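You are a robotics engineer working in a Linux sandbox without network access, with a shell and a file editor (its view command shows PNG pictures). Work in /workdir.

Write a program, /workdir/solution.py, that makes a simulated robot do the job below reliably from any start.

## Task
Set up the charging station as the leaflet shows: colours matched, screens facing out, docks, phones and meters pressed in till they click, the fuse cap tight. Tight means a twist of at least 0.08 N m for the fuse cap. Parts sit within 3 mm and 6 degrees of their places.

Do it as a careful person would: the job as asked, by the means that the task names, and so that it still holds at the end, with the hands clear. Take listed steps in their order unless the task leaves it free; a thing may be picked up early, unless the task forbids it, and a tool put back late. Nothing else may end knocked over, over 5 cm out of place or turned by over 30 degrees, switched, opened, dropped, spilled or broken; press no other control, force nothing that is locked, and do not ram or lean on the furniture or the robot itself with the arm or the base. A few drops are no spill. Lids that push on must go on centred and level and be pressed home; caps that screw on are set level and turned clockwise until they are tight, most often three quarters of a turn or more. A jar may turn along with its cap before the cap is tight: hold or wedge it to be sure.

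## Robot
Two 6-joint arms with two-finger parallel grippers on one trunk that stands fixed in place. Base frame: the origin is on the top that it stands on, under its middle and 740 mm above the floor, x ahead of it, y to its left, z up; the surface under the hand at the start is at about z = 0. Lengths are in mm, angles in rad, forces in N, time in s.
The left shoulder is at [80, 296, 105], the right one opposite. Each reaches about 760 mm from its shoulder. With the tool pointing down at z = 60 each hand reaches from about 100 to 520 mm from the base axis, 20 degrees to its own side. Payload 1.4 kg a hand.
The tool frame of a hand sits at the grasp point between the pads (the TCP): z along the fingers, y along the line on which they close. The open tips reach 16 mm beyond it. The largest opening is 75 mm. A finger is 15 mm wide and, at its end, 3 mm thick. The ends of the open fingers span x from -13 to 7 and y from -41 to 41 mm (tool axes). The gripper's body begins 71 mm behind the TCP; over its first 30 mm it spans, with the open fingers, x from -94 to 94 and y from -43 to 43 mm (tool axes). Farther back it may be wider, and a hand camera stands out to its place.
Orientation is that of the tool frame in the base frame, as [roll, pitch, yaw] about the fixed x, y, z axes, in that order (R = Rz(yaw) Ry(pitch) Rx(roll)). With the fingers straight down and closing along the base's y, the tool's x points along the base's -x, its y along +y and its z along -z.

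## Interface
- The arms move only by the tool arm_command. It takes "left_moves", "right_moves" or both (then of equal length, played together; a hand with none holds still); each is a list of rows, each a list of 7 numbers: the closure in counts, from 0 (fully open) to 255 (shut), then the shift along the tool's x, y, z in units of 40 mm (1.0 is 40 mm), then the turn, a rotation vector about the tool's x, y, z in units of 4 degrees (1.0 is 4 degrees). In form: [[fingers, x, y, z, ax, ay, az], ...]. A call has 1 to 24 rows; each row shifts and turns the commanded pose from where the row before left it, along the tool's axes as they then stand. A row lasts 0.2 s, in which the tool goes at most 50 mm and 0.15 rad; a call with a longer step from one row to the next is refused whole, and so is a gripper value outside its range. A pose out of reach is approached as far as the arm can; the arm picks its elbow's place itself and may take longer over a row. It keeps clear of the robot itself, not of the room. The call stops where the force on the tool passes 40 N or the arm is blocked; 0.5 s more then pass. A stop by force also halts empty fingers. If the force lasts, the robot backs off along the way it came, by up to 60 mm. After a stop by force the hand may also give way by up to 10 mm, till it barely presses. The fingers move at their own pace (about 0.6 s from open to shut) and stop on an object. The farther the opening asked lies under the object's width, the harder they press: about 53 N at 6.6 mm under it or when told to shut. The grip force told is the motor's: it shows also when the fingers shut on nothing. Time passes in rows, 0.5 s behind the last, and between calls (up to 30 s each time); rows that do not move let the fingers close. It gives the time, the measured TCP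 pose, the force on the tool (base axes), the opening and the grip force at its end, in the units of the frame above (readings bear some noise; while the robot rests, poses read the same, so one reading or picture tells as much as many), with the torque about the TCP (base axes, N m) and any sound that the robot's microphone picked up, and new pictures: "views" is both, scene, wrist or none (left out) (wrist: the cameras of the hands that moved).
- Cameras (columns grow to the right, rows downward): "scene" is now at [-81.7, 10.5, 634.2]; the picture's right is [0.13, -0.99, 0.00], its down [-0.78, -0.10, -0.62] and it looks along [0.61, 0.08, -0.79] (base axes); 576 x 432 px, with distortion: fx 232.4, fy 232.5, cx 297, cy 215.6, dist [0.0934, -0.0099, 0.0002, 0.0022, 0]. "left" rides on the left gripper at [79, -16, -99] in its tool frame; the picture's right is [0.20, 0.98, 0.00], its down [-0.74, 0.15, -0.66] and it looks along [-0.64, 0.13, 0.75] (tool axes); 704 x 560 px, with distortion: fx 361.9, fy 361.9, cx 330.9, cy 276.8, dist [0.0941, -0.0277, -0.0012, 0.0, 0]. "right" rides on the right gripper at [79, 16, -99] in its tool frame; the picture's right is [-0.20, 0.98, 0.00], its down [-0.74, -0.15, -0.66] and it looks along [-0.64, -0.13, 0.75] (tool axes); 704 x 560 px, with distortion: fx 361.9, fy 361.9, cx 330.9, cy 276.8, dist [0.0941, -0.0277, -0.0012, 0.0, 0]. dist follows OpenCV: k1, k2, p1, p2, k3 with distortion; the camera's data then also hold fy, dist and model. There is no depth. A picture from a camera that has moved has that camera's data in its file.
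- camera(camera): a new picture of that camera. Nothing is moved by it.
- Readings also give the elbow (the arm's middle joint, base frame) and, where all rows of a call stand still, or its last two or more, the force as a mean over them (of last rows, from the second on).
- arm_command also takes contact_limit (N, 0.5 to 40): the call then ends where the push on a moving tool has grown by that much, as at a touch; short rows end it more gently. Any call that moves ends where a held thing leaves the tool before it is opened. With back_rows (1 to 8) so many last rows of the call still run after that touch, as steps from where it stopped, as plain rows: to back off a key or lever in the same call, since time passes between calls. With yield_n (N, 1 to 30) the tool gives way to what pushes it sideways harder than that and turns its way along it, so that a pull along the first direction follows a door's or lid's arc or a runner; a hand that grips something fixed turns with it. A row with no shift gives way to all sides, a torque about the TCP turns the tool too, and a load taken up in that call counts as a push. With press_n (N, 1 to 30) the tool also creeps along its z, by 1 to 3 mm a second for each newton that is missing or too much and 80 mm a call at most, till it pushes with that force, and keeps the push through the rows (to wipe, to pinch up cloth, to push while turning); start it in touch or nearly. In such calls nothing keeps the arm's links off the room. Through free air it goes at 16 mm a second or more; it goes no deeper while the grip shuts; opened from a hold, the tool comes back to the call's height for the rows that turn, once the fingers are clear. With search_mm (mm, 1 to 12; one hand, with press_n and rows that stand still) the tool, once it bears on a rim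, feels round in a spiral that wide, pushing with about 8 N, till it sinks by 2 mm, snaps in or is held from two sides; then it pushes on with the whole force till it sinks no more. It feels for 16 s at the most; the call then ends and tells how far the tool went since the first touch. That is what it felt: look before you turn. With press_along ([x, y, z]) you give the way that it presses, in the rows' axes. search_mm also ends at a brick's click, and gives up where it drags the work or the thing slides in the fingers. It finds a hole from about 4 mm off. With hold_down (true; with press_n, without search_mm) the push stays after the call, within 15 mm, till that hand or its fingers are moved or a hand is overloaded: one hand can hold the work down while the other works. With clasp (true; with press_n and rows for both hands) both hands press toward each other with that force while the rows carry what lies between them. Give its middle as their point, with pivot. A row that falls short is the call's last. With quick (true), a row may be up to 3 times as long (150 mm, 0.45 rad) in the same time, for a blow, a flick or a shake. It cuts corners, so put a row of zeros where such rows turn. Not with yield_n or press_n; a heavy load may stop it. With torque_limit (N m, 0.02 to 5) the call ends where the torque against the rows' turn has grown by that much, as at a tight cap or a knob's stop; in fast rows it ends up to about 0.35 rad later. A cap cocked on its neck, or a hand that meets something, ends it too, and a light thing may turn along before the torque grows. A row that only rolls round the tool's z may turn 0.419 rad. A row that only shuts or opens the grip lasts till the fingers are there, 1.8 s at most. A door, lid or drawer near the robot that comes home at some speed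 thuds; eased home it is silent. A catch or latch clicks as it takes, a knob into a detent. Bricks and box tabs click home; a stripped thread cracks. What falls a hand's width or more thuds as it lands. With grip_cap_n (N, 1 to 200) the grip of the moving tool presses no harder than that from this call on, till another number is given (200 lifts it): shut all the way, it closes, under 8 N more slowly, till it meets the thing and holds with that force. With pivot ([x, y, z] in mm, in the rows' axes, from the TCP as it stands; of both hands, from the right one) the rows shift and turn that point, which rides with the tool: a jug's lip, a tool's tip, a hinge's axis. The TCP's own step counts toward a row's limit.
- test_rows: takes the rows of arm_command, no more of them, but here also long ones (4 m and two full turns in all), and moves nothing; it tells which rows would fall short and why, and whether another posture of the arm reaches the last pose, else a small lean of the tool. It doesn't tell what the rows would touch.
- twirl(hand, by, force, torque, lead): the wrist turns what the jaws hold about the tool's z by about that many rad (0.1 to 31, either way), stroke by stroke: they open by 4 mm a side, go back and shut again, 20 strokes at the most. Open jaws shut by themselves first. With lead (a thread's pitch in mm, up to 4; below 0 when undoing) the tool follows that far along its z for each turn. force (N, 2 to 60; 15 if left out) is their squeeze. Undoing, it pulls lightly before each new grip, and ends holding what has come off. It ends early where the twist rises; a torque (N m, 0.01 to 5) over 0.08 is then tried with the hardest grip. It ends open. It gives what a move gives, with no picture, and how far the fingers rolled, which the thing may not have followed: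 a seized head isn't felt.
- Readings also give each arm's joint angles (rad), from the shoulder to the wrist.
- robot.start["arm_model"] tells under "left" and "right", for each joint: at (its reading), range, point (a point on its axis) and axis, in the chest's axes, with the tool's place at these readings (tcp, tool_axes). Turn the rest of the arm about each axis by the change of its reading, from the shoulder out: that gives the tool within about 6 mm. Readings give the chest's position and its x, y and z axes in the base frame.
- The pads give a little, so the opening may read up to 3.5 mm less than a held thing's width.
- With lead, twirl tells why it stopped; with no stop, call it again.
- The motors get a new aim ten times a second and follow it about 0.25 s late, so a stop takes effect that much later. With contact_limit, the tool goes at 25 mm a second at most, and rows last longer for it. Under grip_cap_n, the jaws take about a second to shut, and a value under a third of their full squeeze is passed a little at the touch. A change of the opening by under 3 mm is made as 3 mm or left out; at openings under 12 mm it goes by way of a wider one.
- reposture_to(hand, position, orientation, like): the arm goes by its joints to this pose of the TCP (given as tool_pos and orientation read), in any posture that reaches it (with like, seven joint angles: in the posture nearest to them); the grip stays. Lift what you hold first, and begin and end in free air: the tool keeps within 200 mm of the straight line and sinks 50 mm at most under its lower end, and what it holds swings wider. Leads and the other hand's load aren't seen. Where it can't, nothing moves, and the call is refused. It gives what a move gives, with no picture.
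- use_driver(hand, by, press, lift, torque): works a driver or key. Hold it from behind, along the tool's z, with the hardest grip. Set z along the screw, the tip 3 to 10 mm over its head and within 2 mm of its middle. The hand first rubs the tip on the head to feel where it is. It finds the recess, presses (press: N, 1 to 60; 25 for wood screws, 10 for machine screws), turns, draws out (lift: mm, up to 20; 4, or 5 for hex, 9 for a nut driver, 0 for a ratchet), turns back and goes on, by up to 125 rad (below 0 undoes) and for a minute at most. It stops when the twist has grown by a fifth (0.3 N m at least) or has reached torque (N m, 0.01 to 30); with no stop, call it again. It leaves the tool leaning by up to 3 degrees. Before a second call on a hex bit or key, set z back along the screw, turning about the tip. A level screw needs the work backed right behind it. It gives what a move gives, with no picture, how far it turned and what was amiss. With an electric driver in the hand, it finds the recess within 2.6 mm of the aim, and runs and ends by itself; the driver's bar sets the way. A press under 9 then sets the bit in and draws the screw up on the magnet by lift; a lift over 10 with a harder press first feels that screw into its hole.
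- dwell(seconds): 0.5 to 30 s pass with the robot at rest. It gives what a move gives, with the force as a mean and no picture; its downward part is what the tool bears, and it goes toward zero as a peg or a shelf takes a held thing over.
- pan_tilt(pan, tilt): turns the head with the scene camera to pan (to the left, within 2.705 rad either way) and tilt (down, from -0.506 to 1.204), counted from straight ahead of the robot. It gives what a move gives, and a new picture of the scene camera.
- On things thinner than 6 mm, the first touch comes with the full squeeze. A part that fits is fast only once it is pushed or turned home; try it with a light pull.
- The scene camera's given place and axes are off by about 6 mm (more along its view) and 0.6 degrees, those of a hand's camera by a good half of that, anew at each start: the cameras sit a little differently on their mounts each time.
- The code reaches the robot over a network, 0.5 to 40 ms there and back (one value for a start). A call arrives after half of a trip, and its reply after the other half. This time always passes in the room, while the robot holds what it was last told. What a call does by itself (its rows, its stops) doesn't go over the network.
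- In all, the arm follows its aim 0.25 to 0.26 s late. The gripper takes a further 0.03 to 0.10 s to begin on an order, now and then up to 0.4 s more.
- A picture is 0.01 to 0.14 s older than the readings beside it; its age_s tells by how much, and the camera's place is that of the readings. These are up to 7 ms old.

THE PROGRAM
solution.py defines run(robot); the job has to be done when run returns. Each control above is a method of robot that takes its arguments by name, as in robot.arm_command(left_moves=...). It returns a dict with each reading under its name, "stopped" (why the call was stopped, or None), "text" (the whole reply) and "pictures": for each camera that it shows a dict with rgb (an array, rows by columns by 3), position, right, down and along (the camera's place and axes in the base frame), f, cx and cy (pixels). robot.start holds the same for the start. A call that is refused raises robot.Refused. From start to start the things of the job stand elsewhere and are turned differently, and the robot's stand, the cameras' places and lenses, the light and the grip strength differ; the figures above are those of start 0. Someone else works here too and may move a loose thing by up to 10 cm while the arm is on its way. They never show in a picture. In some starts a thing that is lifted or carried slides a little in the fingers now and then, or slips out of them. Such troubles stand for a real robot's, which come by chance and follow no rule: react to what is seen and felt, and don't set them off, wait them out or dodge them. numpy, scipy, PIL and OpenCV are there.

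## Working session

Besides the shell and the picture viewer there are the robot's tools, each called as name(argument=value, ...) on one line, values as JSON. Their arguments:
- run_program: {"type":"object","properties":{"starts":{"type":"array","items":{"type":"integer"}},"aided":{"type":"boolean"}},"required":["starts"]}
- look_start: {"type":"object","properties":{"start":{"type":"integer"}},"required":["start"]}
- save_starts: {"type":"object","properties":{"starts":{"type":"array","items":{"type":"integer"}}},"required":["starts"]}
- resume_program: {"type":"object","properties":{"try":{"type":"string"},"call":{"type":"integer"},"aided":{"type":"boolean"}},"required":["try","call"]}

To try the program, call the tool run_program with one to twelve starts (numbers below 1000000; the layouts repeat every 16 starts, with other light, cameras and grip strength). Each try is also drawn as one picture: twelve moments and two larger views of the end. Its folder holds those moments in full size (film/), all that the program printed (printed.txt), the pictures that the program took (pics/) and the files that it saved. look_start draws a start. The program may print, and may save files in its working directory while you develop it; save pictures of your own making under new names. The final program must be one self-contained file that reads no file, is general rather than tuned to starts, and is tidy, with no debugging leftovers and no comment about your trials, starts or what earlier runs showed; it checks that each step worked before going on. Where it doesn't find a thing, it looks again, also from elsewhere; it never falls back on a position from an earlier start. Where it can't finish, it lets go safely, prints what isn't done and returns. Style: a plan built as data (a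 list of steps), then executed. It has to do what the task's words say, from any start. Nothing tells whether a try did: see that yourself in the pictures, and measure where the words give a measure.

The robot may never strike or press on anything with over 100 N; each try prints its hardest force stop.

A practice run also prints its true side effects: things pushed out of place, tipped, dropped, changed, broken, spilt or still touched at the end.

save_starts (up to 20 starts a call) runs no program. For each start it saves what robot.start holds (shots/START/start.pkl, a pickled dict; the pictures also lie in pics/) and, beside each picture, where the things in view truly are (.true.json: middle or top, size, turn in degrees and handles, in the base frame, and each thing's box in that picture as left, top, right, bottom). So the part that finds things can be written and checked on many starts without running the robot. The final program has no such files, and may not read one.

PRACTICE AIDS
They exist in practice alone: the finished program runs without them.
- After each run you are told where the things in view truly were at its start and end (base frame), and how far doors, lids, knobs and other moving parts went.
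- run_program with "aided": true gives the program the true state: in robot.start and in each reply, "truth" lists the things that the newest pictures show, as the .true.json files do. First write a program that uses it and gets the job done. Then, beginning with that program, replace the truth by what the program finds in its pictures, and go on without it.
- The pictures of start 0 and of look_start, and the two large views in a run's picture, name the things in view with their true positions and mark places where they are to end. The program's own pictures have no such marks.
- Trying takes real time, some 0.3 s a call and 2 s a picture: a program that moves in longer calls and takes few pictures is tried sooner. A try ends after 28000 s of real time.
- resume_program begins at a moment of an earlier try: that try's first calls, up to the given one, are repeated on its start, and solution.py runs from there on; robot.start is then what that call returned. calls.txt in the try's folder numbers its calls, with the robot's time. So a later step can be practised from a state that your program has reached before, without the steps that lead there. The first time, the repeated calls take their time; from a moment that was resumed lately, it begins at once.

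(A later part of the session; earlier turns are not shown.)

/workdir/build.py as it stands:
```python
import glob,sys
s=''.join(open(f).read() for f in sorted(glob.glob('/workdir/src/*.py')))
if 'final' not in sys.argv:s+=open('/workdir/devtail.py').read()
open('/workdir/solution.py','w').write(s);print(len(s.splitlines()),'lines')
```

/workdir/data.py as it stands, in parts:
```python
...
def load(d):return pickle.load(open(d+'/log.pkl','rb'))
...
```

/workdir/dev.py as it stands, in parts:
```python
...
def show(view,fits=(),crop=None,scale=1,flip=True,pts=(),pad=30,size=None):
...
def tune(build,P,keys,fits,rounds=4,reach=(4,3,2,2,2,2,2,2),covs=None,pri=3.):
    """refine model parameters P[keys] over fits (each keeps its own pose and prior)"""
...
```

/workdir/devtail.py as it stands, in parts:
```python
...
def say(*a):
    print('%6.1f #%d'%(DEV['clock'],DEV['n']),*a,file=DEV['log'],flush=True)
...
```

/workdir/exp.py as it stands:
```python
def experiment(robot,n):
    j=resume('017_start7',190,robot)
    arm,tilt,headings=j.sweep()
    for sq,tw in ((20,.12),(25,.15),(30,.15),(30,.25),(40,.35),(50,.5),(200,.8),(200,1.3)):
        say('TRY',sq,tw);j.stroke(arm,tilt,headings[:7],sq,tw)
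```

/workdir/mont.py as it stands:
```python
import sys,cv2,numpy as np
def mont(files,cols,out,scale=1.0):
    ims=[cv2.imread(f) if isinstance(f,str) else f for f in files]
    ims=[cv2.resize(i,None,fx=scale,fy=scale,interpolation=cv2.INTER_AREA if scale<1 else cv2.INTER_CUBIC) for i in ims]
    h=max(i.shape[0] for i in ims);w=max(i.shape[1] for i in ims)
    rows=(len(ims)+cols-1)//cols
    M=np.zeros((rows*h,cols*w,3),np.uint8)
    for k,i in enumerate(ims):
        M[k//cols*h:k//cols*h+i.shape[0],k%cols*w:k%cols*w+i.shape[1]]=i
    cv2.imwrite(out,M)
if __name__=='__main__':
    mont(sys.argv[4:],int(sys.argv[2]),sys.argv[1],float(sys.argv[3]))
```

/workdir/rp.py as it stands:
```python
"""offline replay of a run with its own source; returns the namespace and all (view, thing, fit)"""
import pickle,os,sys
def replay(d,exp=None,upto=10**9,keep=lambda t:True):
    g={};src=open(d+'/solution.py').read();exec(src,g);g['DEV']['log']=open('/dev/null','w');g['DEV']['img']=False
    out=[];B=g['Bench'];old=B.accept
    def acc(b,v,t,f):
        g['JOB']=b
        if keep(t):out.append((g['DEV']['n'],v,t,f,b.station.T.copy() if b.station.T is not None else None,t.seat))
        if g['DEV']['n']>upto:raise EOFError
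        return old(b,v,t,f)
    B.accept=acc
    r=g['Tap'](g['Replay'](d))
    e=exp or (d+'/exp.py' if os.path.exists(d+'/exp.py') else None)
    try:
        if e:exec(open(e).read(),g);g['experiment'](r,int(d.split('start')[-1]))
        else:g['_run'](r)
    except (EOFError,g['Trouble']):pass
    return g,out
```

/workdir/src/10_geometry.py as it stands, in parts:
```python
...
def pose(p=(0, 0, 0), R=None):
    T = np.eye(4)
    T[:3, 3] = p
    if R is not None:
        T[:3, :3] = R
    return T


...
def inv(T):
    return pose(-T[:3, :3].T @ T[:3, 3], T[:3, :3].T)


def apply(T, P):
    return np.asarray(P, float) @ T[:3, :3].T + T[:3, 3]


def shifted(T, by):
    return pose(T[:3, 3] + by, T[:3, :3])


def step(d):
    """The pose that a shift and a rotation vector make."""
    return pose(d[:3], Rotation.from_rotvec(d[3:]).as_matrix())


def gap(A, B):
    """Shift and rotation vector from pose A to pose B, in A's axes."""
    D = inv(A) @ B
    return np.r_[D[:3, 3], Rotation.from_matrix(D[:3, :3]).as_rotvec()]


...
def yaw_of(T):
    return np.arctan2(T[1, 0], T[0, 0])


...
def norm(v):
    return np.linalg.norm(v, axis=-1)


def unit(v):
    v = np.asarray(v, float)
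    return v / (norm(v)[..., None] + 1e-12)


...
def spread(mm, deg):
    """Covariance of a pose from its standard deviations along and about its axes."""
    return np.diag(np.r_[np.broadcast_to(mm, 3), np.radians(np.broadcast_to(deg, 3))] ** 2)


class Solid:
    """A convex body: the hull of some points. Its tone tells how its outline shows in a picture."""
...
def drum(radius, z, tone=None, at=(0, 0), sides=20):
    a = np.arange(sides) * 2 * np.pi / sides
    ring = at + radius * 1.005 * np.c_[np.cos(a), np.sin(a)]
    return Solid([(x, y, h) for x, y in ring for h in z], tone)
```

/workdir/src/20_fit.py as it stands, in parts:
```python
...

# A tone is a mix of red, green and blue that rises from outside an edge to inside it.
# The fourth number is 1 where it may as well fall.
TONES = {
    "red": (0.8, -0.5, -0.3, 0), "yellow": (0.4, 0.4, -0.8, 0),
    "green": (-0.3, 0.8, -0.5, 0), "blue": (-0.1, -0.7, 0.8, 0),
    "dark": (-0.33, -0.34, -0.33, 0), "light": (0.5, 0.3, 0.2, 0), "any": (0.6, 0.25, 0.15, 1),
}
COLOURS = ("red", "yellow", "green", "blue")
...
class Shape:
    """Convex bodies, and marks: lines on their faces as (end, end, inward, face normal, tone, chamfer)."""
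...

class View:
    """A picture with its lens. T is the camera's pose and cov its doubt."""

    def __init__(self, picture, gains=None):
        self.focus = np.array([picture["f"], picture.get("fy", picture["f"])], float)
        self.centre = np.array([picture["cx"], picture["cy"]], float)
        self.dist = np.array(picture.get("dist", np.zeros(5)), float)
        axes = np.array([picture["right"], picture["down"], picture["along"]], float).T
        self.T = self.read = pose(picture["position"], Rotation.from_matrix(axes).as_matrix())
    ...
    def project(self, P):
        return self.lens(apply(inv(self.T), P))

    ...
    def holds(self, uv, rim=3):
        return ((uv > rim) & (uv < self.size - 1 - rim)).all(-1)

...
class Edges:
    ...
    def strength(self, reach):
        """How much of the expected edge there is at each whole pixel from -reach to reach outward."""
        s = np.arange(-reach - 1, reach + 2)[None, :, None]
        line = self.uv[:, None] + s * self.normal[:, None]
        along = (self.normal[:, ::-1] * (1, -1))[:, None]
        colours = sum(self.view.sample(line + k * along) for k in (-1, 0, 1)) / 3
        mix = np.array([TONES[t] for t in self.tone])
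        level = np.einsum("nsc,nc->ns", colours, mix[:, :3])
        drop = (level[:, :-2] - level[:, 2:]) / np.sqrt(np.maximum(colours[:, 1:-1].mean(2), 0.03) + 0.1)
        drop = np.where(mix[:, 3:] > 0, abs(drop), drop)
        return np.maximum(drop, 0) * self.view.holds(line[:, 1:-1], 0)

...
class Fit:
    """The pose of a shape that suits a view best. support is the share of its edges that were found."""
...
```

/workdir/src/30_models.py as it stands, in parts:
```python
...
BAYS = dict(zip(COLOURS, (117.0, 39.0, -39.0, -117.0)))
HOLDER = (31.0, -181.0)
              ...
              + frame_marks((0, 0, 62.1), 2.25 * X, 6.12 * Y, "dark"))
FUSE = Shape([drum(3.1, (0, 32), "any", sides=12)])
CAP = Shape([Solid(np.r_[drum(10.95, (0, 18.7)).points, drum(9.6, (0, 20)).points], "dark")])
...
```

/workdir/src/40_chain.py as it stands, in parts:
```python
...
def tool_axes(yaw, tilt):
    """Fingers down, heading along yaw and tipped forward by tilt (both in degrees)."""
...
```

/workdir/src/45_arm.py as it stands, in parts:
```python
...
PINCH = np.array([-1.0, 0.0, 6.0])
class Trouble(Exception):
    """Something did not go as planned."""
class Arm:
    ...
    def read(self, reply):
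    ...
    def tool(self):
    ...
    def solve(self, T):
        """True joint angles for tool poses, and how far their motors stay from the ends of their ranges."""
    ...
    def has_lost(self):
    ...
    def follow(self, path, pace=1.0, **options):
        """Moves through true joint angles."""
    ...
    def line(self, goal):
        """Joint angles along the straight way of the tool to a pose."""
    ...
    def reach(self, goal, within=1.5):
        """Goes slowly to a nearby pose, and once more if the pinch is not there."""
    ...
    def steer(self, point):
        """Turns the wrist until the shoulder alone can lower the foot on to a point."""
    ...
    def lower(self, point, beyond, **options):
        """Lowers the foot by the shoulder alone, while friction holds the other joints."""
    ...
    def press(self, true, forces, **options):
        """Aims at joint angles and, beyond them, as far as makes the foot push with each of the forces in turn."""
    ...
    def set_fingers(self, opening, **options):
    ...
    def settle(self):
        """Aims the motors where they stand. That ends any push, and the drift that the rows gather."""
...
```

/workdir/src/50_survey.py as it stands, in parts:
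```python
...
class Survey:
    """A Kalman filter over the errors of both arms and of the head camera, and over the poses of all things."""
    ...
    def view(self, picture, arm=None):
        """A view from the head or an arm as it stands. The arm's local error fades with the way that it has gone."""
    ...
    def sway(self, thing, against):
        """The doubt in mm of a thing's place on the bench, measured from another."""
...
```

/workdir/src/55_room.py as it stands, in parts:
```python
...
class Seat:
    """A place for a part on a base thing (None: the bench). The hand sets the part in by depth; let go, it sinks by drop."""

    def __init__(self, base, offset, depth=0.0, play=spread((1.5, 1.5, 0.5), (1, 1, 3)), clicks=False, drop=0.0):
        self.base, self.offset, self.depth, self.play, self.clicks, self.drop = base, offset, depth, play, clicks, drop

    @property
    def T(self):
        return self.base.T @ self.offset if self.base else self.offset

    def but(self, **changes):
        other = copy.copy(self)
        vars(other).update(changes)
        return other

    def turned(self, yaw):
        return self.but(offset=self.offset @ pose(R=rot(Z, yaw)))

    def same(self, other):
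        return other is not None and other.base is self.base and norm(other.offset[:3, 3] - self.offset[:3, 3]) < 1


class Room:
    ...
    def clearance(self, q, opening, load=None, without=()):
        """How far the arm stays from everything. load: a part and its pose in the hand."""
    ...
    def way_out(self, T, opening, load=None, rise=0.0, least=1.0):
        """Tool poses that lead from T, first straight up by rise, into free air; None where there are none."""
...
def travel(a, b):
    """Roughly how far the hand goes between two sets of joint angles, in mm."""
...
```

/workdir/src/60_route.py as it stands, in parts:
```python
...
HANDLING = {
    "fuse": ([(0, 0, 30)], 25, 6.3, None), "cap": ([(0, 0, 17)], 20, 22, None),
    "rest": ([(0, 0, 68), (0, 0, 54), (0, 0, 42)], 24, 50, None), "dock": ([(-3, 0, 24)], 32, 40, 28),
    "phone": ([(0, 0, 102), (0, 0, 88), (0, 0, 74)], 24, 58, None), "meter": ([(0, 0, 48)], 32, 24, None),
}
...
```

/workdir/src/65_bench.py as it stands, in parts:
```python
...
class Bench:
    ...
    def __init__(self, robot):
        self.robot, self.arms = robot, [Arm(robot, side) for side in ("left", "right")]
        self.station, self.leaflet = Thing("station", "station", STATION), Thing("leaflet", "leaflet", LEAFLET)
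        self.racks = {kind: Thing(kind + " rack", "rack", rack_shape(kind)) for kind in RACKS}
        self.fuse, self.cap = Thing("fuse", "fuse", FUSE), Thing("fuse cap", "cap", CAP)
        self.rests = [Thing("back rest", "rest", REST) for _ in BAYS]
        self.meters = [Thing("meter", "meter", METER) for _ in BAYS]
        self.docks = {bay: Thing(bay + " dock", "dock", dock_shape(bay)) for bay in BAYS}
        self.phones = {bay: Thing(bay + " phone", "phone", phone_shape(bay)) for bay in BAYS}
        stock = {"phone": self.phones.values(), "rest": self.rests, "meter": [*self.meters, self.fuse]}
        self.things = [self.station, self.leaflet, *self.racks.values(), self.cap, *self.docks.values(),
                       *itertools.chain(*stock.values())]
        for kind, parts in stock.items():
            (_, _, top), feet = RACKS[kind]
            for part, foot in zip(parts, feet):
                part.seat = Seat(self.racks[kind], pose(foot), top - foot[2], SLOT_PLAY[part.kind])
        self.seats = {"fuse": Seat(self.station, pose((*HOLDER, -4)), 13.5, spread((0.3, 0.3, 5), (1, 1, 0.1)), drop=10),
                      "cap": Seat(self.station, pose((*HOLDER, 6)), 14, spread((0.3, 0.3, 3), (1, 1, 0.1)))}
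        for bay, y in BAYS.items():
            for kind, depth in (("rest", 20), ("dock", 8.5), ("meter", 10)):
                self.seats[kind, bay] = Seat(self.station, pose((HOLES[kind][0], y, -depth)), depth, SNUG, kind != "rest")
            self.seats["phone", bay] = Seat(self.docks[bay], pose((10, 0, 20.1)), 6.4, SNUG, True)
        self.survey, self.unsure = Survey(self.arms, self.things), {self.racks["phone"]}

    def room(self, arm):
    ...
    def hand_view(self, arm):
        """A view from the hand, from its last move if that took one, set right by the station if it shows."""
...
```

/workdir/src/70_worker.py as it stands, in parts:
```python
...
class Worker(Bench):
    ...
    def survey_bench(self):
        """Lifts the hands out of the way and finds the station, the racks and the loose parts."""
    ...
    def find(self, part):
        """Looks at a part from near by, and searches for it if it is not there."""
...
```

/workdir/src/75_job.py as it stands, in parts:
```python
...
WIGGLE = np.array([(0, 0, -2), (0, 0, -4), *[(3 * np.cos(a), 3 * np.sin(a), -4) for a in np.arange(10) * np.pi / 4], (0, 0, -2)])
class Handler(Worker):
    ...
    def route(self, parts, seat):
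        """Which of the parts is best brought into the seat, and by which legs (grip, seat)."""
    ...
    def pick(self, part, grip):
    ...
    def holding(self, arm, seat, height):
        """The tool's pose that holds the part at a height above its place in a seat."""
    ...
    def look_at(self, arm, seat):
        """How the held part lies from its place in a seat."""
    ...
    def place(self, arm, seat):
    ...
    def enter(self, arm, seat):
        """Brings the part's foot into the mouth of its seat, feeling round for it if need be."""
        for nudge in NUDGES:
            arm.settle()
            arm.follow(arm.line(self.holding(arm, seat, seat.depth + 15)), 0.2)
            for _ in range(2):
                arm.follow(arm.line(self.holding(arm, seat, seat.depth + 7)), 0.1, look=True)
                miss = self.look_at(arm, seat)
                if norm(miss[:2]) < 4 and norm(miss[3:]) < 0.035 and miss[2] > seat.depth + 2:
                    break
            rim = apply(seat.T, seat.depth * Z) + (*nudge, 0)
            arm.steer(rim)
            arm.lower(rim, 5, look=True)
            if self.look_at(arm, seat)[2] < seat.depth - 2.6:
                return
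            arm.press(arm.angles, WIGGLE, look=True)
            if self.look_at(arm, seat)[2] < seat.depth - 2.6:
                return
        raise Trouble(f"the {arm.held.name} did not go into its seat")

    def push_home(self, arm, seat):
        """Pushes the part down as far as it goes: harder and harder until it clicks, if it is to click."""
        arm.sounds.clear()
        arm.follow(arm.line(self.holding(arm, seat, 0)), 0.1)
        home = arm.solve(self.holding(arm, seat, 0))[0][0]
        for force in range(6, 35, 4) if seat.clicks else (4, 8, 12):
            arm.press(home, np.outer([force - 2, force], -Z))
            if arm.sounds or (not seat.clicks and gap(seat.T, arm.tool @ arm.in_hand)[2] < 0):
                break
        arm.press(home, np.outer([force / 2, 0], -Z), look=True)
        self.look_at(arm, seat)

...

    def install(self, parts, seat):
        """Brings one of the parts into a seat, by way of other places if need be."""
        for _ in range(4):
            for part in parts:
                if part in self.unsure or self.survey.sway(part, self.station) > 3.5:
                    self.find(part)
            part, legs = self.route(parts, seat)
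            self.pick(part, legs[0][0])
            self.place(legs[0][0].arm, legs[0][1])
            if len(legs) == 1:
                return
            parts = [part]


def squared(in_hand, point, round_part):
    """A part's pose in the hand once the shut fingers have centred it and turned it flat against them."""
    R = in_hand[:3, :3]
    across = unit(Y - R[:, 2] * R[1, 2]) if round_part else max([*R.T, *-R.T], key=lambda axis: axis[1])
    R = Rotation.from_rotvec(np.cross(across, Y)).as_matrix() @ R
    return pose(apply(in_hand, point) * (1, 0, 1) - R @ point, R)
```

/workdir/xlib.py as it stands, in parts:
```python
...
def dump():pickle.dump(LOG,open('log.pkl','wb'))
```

resume_program(try="017_start7", call=190, aided=true)

```text
start 7: the program ran to its end; ended at 514 s after 71 calls; force stops 0; side effects: none; picture: runs/018_start7/film.png
truly, at the start (base frame, mm): back rest middle [374.0, -179.0, 51.0], turned -60.0 degrees; back rest middle [413.0, -158.0, 51.0], turned -60.0 degrees; back rest middle [451.0, -136.0, 51.0], turned -60.0 degrees; back rest middle [489.0, -114.0, 51.0], turned -60.0 degrees; red dock middle [345.0, 387.0, 15.0], turned -166.0 degrees; red phone middle [415.0, 499.0, 70.0], turned -86.0 degrees; plug-in meter middle [223.0, 112.0, 41.0], turned -77.0 degrees; yellow dock middle [269.0, 304.0, 15.0], turned -172.0 degrees; yellow phone middle [518.0, 507.0, 70.0], turned -86.0 degrees; plug-in meter middle [234.0, 66.0, 41.0], turned -77.0 degrees; green dock middle [300.0, 191.0, 15.0], turned 137.0 degrees; green phone middle [363.0, 495.0, 70.0], turned -86.0 degrees; plug-in meter middle [245.0, 19.0, 41.0], turned -77.0 degrees; blue dock middle [327.0, 74.0, 15.0], turned 93.0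 degrees; blue phone middle [466.0, 503.0, 70.0], turned -86.0 degrees; plug-in meter middle [257.0, -28.0, 41.0], turned -77.0 degrees
truly, at the end (base frame, mm): back rest middle [374.0, -179.0, 51.0], turned -60.0 degrees; back rest middle [413.0, -158.0, 51.0], turned -60.0 degrees; back rest middle [451.0, -136.0, 51.0], turned -60.0 degrees; back rest middle [489.0, -114.0, 51.0], turned -60.0 degrees; red dock middle [345.0, 387.0, 15.0], turned -166.0 degrees; red phone middle [415.0, 499.0, 70.0], turned -86.0 degrees; plug-in meter middle [223.0, 111.0, 41.0], turned -77.0 degrees; yellow phone middle [518.0, 507.0, 70.0], turned -86.0 degrees; plug-in meter middle [234.0, 65.0, 41.0], turned -77.0 degrees; green dock middle [300.0, 191.0, 15.0], turned 137.0 degrees; green phone middle [363.0, 495.0, 70.0], turned -86.0 degrees; plug-in meter middle [246.0, 18.0, 41.0], turned -77.0 degrees; blue dock middle [327.0, 74.0, 15.0], turned 93.0 degrees; blue phone middle [466.0, 503.0, 70.0], turned -86.0 degrees; plug-in meter middle [257.0, -28.0, 41.0], turned -77.0 degrees; fuse cap middle [440.0, 12.0, 50.0], turned -170.0 degrees
clock 514 calls 71 cpu 13
```

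```bash
cd /workdir && grep -e TRY -e STROKE -e fingers\ 0 -e TEXT runs/018_start7/log.txt | cut -c1-260
```

```text
   0.0 #0 TRY 20 0.12
 413.0 #5     fingers 0 21.2 16.5
 416.3 #6    TEXT arm_command stopped in row 10 (left hand): the torque grew by the amount asked; the commanded pose is now the measured one ['stopped in row 10 (left hand): the torque grew by the amount asked; the commanded pose is now the measured one']
 416.3 #6 STROKE 19.560662347828014 stopped in row 10 (left hand): the torque grew by the amount asked; the commanded pose is now the measured one [0.04, -0.02, -0.12] [-0.6  0.3 -0.2] 20.6 -0.7852450330886427
 419.9 #9 TRY 25 0.15
 423.6 #13     fingers 0 21.2 21.9
 426.9 #14    TEXT arm_command stopped in row 9 (left hand): the torque grew by the amount asked; the commanded pose is now the measured one ['stopped in row 9 (left hand): the torque grew by the amount asked; the commanded pose is now the measured one']
 426.9 #14 STROKE 16.62916702722464 stopped in row 9 (left hand): the torque grew by the amount asked; the commanded pose is now the measured one [-0.02, 0.02, 0.0] [0.5 0.7 0.1] 20.6 -0.6121352282575288
 430.6 #17 TRY 30 0.15
 434.1 #21     fingers 0 21.2 27.4
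 435.2 #22    TEXT arm_command stopped in row 3 (left hand): the torque grew by the amount asked; the commanded pose is now the measured one ['stopped in row 3 (left hand): the torque grew by the amount asked; the commanded pose is now the measured one']
 435.2 #22 STROKE 2.1197858248577055 stopped in row 3 (left hand): the torque grew by the amount asked; the commanded pose is now the measured one [0.02, 0.04, -0.21] [-2.   2.1 -0.6] 21.2 -0.36133847323554846
 438.1 #25 TRY 30 0.25
 442.7 #30     fingers 0 21.2 25.7
 449.3 #31    TEXT arm_command stopped in row 24 (left hand): the torque grew by the amount asked; the commanded pose is now the measured one ['stopped in row 24 (left hand): the torque grew by the amount asked; the commanded pose is now the measured one']
 449.3 #31 STROKE 55.867371942476034 stopped in row 24 (left hand): the torque grew by the amount asked; the commanded pose is now the measured one [-0.03, 0.02, -0.01] [ 0.7  0.5 -0.8] 20.3 -0.6674385587114102
 454.4 #34 TRY 40 0.35
 457.8 #38     fingers 0 20.9 37.6
 460.8 #39    TEXT arm_command stopped in row 10 (left hand): the torque grew by the amount asked; the commanded pose is now the measured one ['stopped in row 10 (left hand): the torque grew by the amount asked; the commanded pose is now the measured one']
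 460.8 #39 STROKE 19.12442934232913 stopped in row 10 (left hand): the torque grew by the amount asked; the commanded pose is now the measured one [0.07, 0.06, 0.01] [0.5 0.  0.9] 20.3 -0.673306409787898
 464.4 #42 TRY 50 0.5
 468.6 #47     fingers 0 20.9 44.8
 477.3 #49 STROKE 57.284158168132635 None [0.09, -0.01, 0.46] [ 2.6 -2.3  0.9] 20.0 -1.2513958875344713
 482.4 #52 TRY 200 0.8
 486.2 #57     fingers 0 20.9 57.3
 494.3 #59 STROKE 56.642918899598875 None [0.03, -0.01, 0.56] [ 2.9 -3.1  1.5] 20.0 -0.7874246360974837
 499.3 #62 TRY 200 1.3
 502.2 #66     fingers 0 20.9 57.2
 509.1 #68 STROKE 56.5621702907832 None [0.07, -0.02, 0.56] [ 3.4 -4.2  1.7] 20.0 -0.7017909068700021
```

```bash
cd /workdir && cp runs/017_start7/exp.py runs/017_start0/ && cp runs/017_start7/exp.py runs/017_start1/ && python - <<'E'
from rp import *
import numpy as np,cv2,pickle
G=[]
for n in (0,1,2,7):
    g,out=replay('runs/017_start%d'%n,None,75,lambda t:t.kind in('fuse','cap'))
    for k,v,t,f,S,seat in out:
        d=dict(image=v.image,focus=v.focus,centre=v.centre,dist=v.dist,size=v.size,T=v.T)
        bl=[([s.points for s in sh.solids],T,gr) for sh,T,gr in [*v.blinds,*f.others] if np.linalg.norm(T[:3,3]-f.guess[:3,3])<260]
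        G.append((n,k,t.kind,d,bl,f.guess,f.T,S,seat.base.name if seat and seat.base else None))
pickle.dump(G,open('m1.pkl','wb'));print(len(G))
E
cat > m2.py <<'E'
exec(open('dev.py').read())
G=pickle.load(open('m1.pkl','rb'))
def mk(d,bl):
    v=View.__new__(View);v.__dict__.update(d);v.blinds=[(Shape([Solid(p) for p in ps]),T,min(gr,1.)) for ps,T,gr in bl];return v
def ring(r,z,tone,face=False,sides=8):
    P=r*np.array([(np.cos(a),np.sin(a),0) for a in np.arange(sides+1)*2*np.pi/sides])/np.cos(np.pi/sides)**.5
    return [(a+z*Z,b+z*Z,-unit(a+b) if face else -Z,Z if face else unit(a+b),tone,0) for a,b in zip(P,P[1:])]
def build(P):
    return Shape([drum(P['r'],(0,P['h']),'any',sides=12)],ring(P['rt'],P['zt'],'light',True)+ring(P['r'],P['z1'],'any'))
P=dict(r=3.1,h=31.5,rt=2.8,zt=32,z1=26)
fits=[]
for n,k,kind,d,bl,T0,T1,S,base in G:
    if kind!='fuse':continue
    v=mk(d,bl)
    if base=='station':fits.append(Fit(v,build(P),S@pose((31,-181,-12.4)),spread((.3,.3,.2),(1,1,.1))))
    else:fits.append(Fit(v,build(P),T0,spread((2,2,2),(3,3,.1))))
P=tune(build,P,['r','h','rt','z1'],fits,rounds=5,pri=1.)
print([(f.count,round(f.support,2)) for f in fits])
ims=[]
for f in fits:
    u=f.view.project(apply(f.T,(0,0,24))).astype(int);ims.append(show(f.view,[f],crop=(u[0]-22,u[1]-35,u[0]+22,u[1]+35),scale=3))
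mont(ims,10,'v/a.png')
E
python m2.py
```

```text
36
med|res| 0.186 support 0.83 r=3.05(0.02) h=32.17(0.04) rt=3.20(0.02) z1=26.39(0.04)
[(52, np.float64(0.96)), (54, np.float64(0.67)), (41, np.float64(0.8)), (34, np.float64(0.88)), (35, np.float64(0.86)), (49, np.float64(0.98)), (58, np.float64(0.66)), (41, np.float64(0.71)), (34, np.float64(0.88)), (34, np.float64(0.88)), (50, np.float64(0.92)), (58, np.float64(0.66)), (41, np.float64(0.8)), (34, np.float64(0.85)), (33, np.float64(0.82)), (50, np.float64(0.98)), (63, np.float64(0.59)), (45, np.float64(0.76)), (34, np.float64(0.91)), (34, np.float64(0.94))]
```

View /workdir/v/a.png

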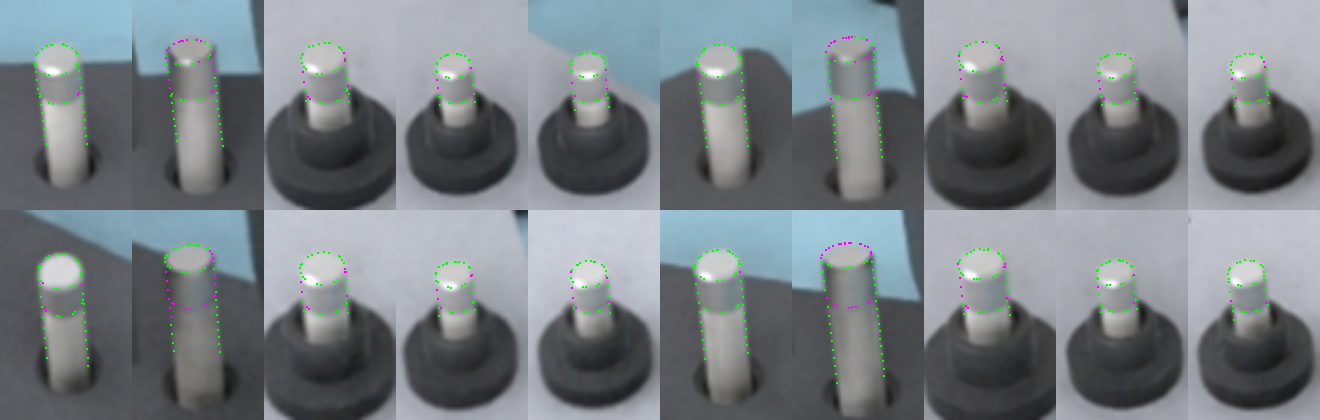

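```bash
cd /workdir && python - <<'E'
def sub(f,a,b,n=1):
    s=open(f).read();assert a in s,(f,a);open(f,'w').write(s.replace(a,b,n))
sub('src/20_fit.py','''# A tone is a mix of red, green and blue that rises from outside an edge to inside it.
# The fourth number is 1 where it may as well fall.
TONES = {
    "red": (0.8, -0.5, -0.3, 0), "yellow": (0.4, 0.4, -0.8, 0),
    "green": (-0.3, 0.8, -0.5, 0), "blue": (-0.1, -0.7, 0.8, 0),
    "dark": (-0.33, -0.34, -0.33, 0), "light": (0.5, 0.3, 0.2, 0), "any": (0.6, 0.25, 0.15, 1),
}''','''# A tone is a mix of red, green and blue that rises from outside an edge to inside it. "any" takes any change.
TONES = {
    "red": (0.8, -0.5, -0.3), "yellow": (0.4, 0.4, -0.8), "green": (-0.3, 0.8, -0.5), "blue": (-0.1, -0.7, 0.8),
    "dark": (-0.33, -0.34, -0.33), "light": (0.5, 0.3, 0.2), "any": (0, 0, 0),
}''')
sub('src/20_fit.py','''        mix = np.array([TONES[t] for t in self.tone])
        level = np.einsum("nsc,nc->ns", colours, mix[:, :3])
        drop = (level[:, :-2] - level[:, 2:]) / np.sqrt(np.maximum(colours[:, 1:-1].mean(2), 0.03) + 0.1)
        drop = np.where(mix[:, 3:] > 0, abs(drop), drop)
        return np.maximum(drop, 0) * self.view.holds(line[:, 1:-1], 0)''','''        change = colours[:, :-2] - colours[:, 2:]
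        rise = np.einsum("nsc,nc->ns", change, np.array([TONES[t] for t in self.tone]))
        rise = np.where(self.tone[:, None] == "any", np.sqrt(change ** 2 @ (0.5, 0.25, 0.25)), np.maximum(rise, 0))
        return rise / np.sqrt(np.maximum(colours[:, 1:-1].mean(2), 0.03) + 0.1) * self.view.holds(line[:, 1:-1], 0)''')
sub('src/20_fit.py','''class View:''','''def ring_marks(radius, z, tone, on_top=False):
    """A circle about the z axis: the rim of a drum's top, or a line round its side."""
    turns = np.arange(9) * np.pi / 4
    P = 1.04 * radius * np.c_[np.cos(turns), np.sin(turns), 0 * turns]
    return [(a + z * Z, b + z * Z, *((-unit(a + b), Z) if on_top else (-Z, unit(a + b))), tone, 0) for a, b in zip(P, P[1:])]


class View:''')
sub('src/30_models.py','''FUSE = Shape([drum(3.1, (0, 32), "any", sides=12)])''','''FUSE = Shape([drum(3.07, (0, 32), "any", sides=12)],
             ring_marks(3.1, 32, "any", on_top=True) + ring_marks(3.07, 26.3, "any") + ring_marks(3.07, 5.7, "any"))''')
sub('src/55_room.py','''    """A place for a part on a base thing (None: the bench). The hand sets the part in by depth; let go, it sinks by drop."""

    def __init__(self, base, offset, depth=0.0, play=spread((1.5, 1.5, 0.5), (1, 1, 3)), clicks=False, drop=0.0):
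        self.base, self.offset, self.depth, self.play, self.clicks, self.drop = base, offset, depth, play, clicks, drop
''','''    """A place for a part on a base thing (None: the bench). The hand sets the part in by depth; let go, it sinks by drop.

    The way in is narrow from the height mouth down.
    """

    def __init__(self, base, offset, depth=0.0, play=spread((1.5, 1.5, 0.5), (1, 1, 3)), clicks=False, drop=0.0, mouth=None):
        self.base, self.offset, self.depth, self.play, self.clicks, self.drop = base, offset, depth, play, clicks, drop
        self.mouth = mouth or depth
''')
sub('src/65_bench.py','''spread((0.3, 0.3, 5), (1, 1, 0.1)), drop=10),
                      "cap": Seat(self.station, pose((*HOLDER, 6)), 14, spread((0.3, 0.3, 3), (1, 1, 0.1)))}''','''spread(0.3, (1.5, 1.5, 0.1)), drop=8.4),
                      "cap": Seat(self.station, pose((*HOLDER, 6.5)), 13.5, spread((0.3, 0.3, 2), (1, 1, 0.1)), mouth=3.5)}''')
sub('src/75_job.py','''            arm.follow(arm.line(self.holding(arm, seat, seat.depth + 15)), 0.2)
            for _ in range(2):
                arm.follow(arm.line(self.holding(arm, seat, seat.depth + 7)), 0.1, look=True)
                miss = self.look_at(arm, seat)
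                if norm(miss[:2]) < 4 and norm(miss[3:]) < 0.035 and miss[2] > seat.depth + 2:
                    break
            rim = apply(seat.T, seat.depth * Z) + (*nudge, 0)
            arm.steer(rim)
            arm.lower(rim, 5, look=True)
            if self.look_at(arm, seat)[2] < seat.depth - 2.6:
                return
            arm.press(arm.angles, WIGGLE, look=True)
            if self.look_at(arm, seat)[2] < seat.depth - 2.6:
                return
''','''            arm.follow(arm.line(self.holding(arm, seat, seat.depth + 15)), 0.2)
            for _ in range(2):
                arm.follow(arm.line(self.holding(arm, seat, seat.depth + 7)), 0.1, look=True)
                miss = self.look_at(arm, seat)
                if norm(miss[:2]) < 4 and norm(miss[3:]) < 0.035 and miss[2] > seat.depth + 2:
                    break
            rim, inside = apply(seat.T, seat.mouth * Z) + (*nudge, 0), max(seat.mouth - 2.6, 1.8)
            arm.steer(rim)
            arm.lower(rim, 5, look=True)
            if self.look_at(arm, seat)[2] < inside:
                return
            arm.press(arm.angles, WIGGLE, look=True)
            if self.look_at(arm, seat)[2] < inside:
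                return
''')
sub('src/75_job.py','''        for force in range(6, 35, 4) if seat.clicks else (4, 8, 12):''','''        if seat.drop:
            return
        for force in range(6, 35, 4) if seat.clicks else (4, 8, 12):''')
sub('src/75_job.py','gap(seat.T, arm.tool @ arm.in_hand)[2] < 0)','gap(seat.T, arm.tool @ arm.in_hand)[2] < 0.5)')
s=open('src/75_job.py').read()
a=s.index('    def install(');b=s.index('\n\ndef squared')
s=s[:a]+'''    def set_down(self, arm, seats):
        """Sets the held part into the first of the seats that takes it."""
        for seat in seats:
            try:
                return self.place(arm, seat)
            except Trouble as trouble:
                if arm.held is None or arm.has_lost() or seat is seats[-1]:
                    raise
                print(f"{trouble}; trying again")

    def install(self, parts, seat):
        """Brings one of the parts into a seat, by way of other places if need be."""
        parts = [part for part in parts if part not in self.installed]
        for _ in range(4):
            for part in parts:
                if part in self.unsure or self.survey.sway(part, self.station) > 3.5:
                    self.find(part)
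            part, legs = self.route(parts, seat)
            (grip, goal), origin = legs[0], part.seat.but(offset=inv(part.seat.T) @ part.T @ part.seat.offset) if False else part.seat
            self.pick(part, grip)
            self.set_down(grip.arm, [goal, goal.but(), origin])
            if seat.same(part.seat):
                self.installed.add(part)
                return
            parts = [part]
        raise Trouble(f"the {parts[0].name} did not get into its seat")
'''.replace("part.seat.but(offset=inv(part.seat.T) @ part.T @ part.seat.offset) if False else ","")+s[b:]
open('src/75_job.py','w').write(s)
sub('src/65_bench.py','self.survey, self.unsure = Survey(self.arms, self.things), {self.racks["phone"]}','self.survey, self.unsure, self.installed = Survey(self.arms, self.things), {self.racks["phone"]}, set()')
E
cat > src/80_plan.py <<'E'

# ---------------------------------------------------------------- the job

CAP_OPENING, CAP_SQUEEZE, CAP_TWIST = 40, 30, 0.15


class Job(Handler):
    """The steps of the job."""

    def around_cap(self, tilt, headings, sink=0.0):
        """Tool poses that pinch the cap on its neck."""
        centre = apply(self.seats["cap"].T, HANDLING["cap"][0][0]) - sink * Z
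        return np.array([pose(centre, tool_axes(heading, tilt)) @ pose(-PINCH) for heading in headings])

    def sweep(self):
        """The arm, tilt and headings of the best clockwise stroke round the cap."""
        headings, strokes = np.arange(150, -151, -10), []
        for arm, tilt in itertools.product(self.arms, (8, 16, 24, 32)):
            q, margin = arm.solve(self.around_cap(tilt, headings))
            fine = (margin > 0.08) & (self.room(arm).clearance(q, CAP_OPENING, without=[self.cap, self.fuse]) > 1)
            for first, count in itertools.product(range(len(headings)), range(3, 16)):
                part = slice(first, first + count)
                if first + count <= len(headings) and fine[part].all() and abs(np.diff(q[part], axis=0)).max() < 0.45:
                    cost = tilt / 15 + abs(headings[part].mean()) / 40 + 3 * np.exp(-margin[part].min() / 0.12) - 4 * np.log(count)
                    strokes.append((cost, arm, tilt, headings[part]))
        if not strokes:
            raise Trouble("no hand can turn the cap")
        return min(strokes, key=lambda stroke: stroke[0])[1:]

    def stroke(self, arm, tilt, headings, pace):
        """Turns the cap from the first of the headings on. Gives how many degrees it went, and whether it held."""
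        arm.settle()
        arm.reach(self.around_cap(tilt, headings[:1])[0], 3)
        arm.set_fingers(0, grip_cap_n=CAP_SQUEEZE)
        start, gripped = arm.tool, abs(arm.opening + 1 - HANDLING["cap"][2]) < 3
        held = gripped and arm.follow(arm.solve(self.around_cap(tilt, headings, 3.5))[0], pace, torque_limit=CAP_TWIST)
        turned = np.degrees(-yaw_of(arm.tool @ inv(start)))
        say('STROKE',turned,held,arm.reply[arm.side+'_moment'],arm.force,arm.opening,arm.tool[2,3]-start[2,3])
        arm.set_fingers(CAP_OPENING, grip_cap_n=200)
        if not gripped:
            raise Trouble("the fingers missed the fuse cap")
        back = [heading for heading in headings if heading > headings[0] - turned][::-1] or headings[:1]
        arm.follow(arm.solve(self.around_cap(tilt, back, -4))[0], look=True)
        self.hand_view(arm)
        return turned, bool(held)

    def tighten(self):
        """Turns the cap clockwise, stroke by stroke, until it holds against two strokes running."""
        arm, tilt, headings = self.sweep()
        start = self.around_cap(tilt, headings[:1], -4)[0]
        way = self.room(arm).way_out(start, CAP_OPENING, least=-1) or [shifted(start, 40 * Z)]
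        self.travel(arm, arm.solve(way[-1])[0][0], CAP_OPENING, look=True)
        self.hand_view(arm)
        arm.follow(arm.line(start), 0.3, look=True)
        self.hand_view(arm)
        total, held = 0.0, False
        while total < 6 * 360:
            before, (turned, held) = held, self.stroke(arm, tilt, headings, 0.25 if held else 0.8)
            total += max(turned, 20)
            if before and held and turned < 20:
                return
        raise Trouble("the fuse cap did not get tight")

    def recover(self):
        for arm in self.arms:
            if arm.held:
                part, arm.held = arm.held, None
                say('LOST',part.name,arm.tool[:3,3]);print('LOST',part.name)
                self.installed.add(part)
                arm.set_fingers(arm.width + 12)

    def plan(self):
        """The steps in the leaflet's order, as (what, action, arguments)."""
        front_first = sorted(BAYS, key=lambda bay: self.phones[bay].seat.offset[0, 3])
        steps = [(f"aiming the {arm.side} hand", self.calibrate, (arm,)) for arm in self.arms]
        steps += [("the fuse", self.install, ([self.fuse], self.seats["fuse"])),
                  ("the fuse cap", self.install, ([self.cap], self.seats["cap"])),
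                  ("tightening the fuse cap", self.tighten, ())]
        steps += [(f"the {bay} bay's back rest", self.install, (self.rests, self.seats["rest", bay])) for bay in BAYS]
        steps += [(f"the {bay} dock", self.install, ([self.docks[bay]], self.seats["dock", bay])) for bay in BAYS]
        steps += [(f"the {bay} phone", self.install, ([self.phones[bay]], self.seats["phone", bay])) for bay in front_first]
        steps += [(f"the {bay} bay's meter", self.install, (self.meters, self.seats["meter", bay])) for bay in BAYS]
        return steps + [(f"clearing the {arm.side} hand", self.park, (arm,)) for arm in self.arms]

    def attempt(self, what, action, arguments):
        say('STEP',what)
        for _ in range(4):
            try:
                action(*arguments)
                return True
            except Trouble as trouble:
                print(f"{what}: {trouble}");say('TROUBLE',trouble)
                lost = any(arm.held for arm in self.arms)
                self.recover()
                if lost:
                    return False
        return False


def run(robot):
    job = Job(robot)
    job.survey_bench()
    undone = [step[0] for step in job.plan() if not job.attempt(*step)]
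    print("not done: " + ", ".join(undone) if undone else "done")
E
rm exp.py; python build.py
```

```text
1985 lines
```

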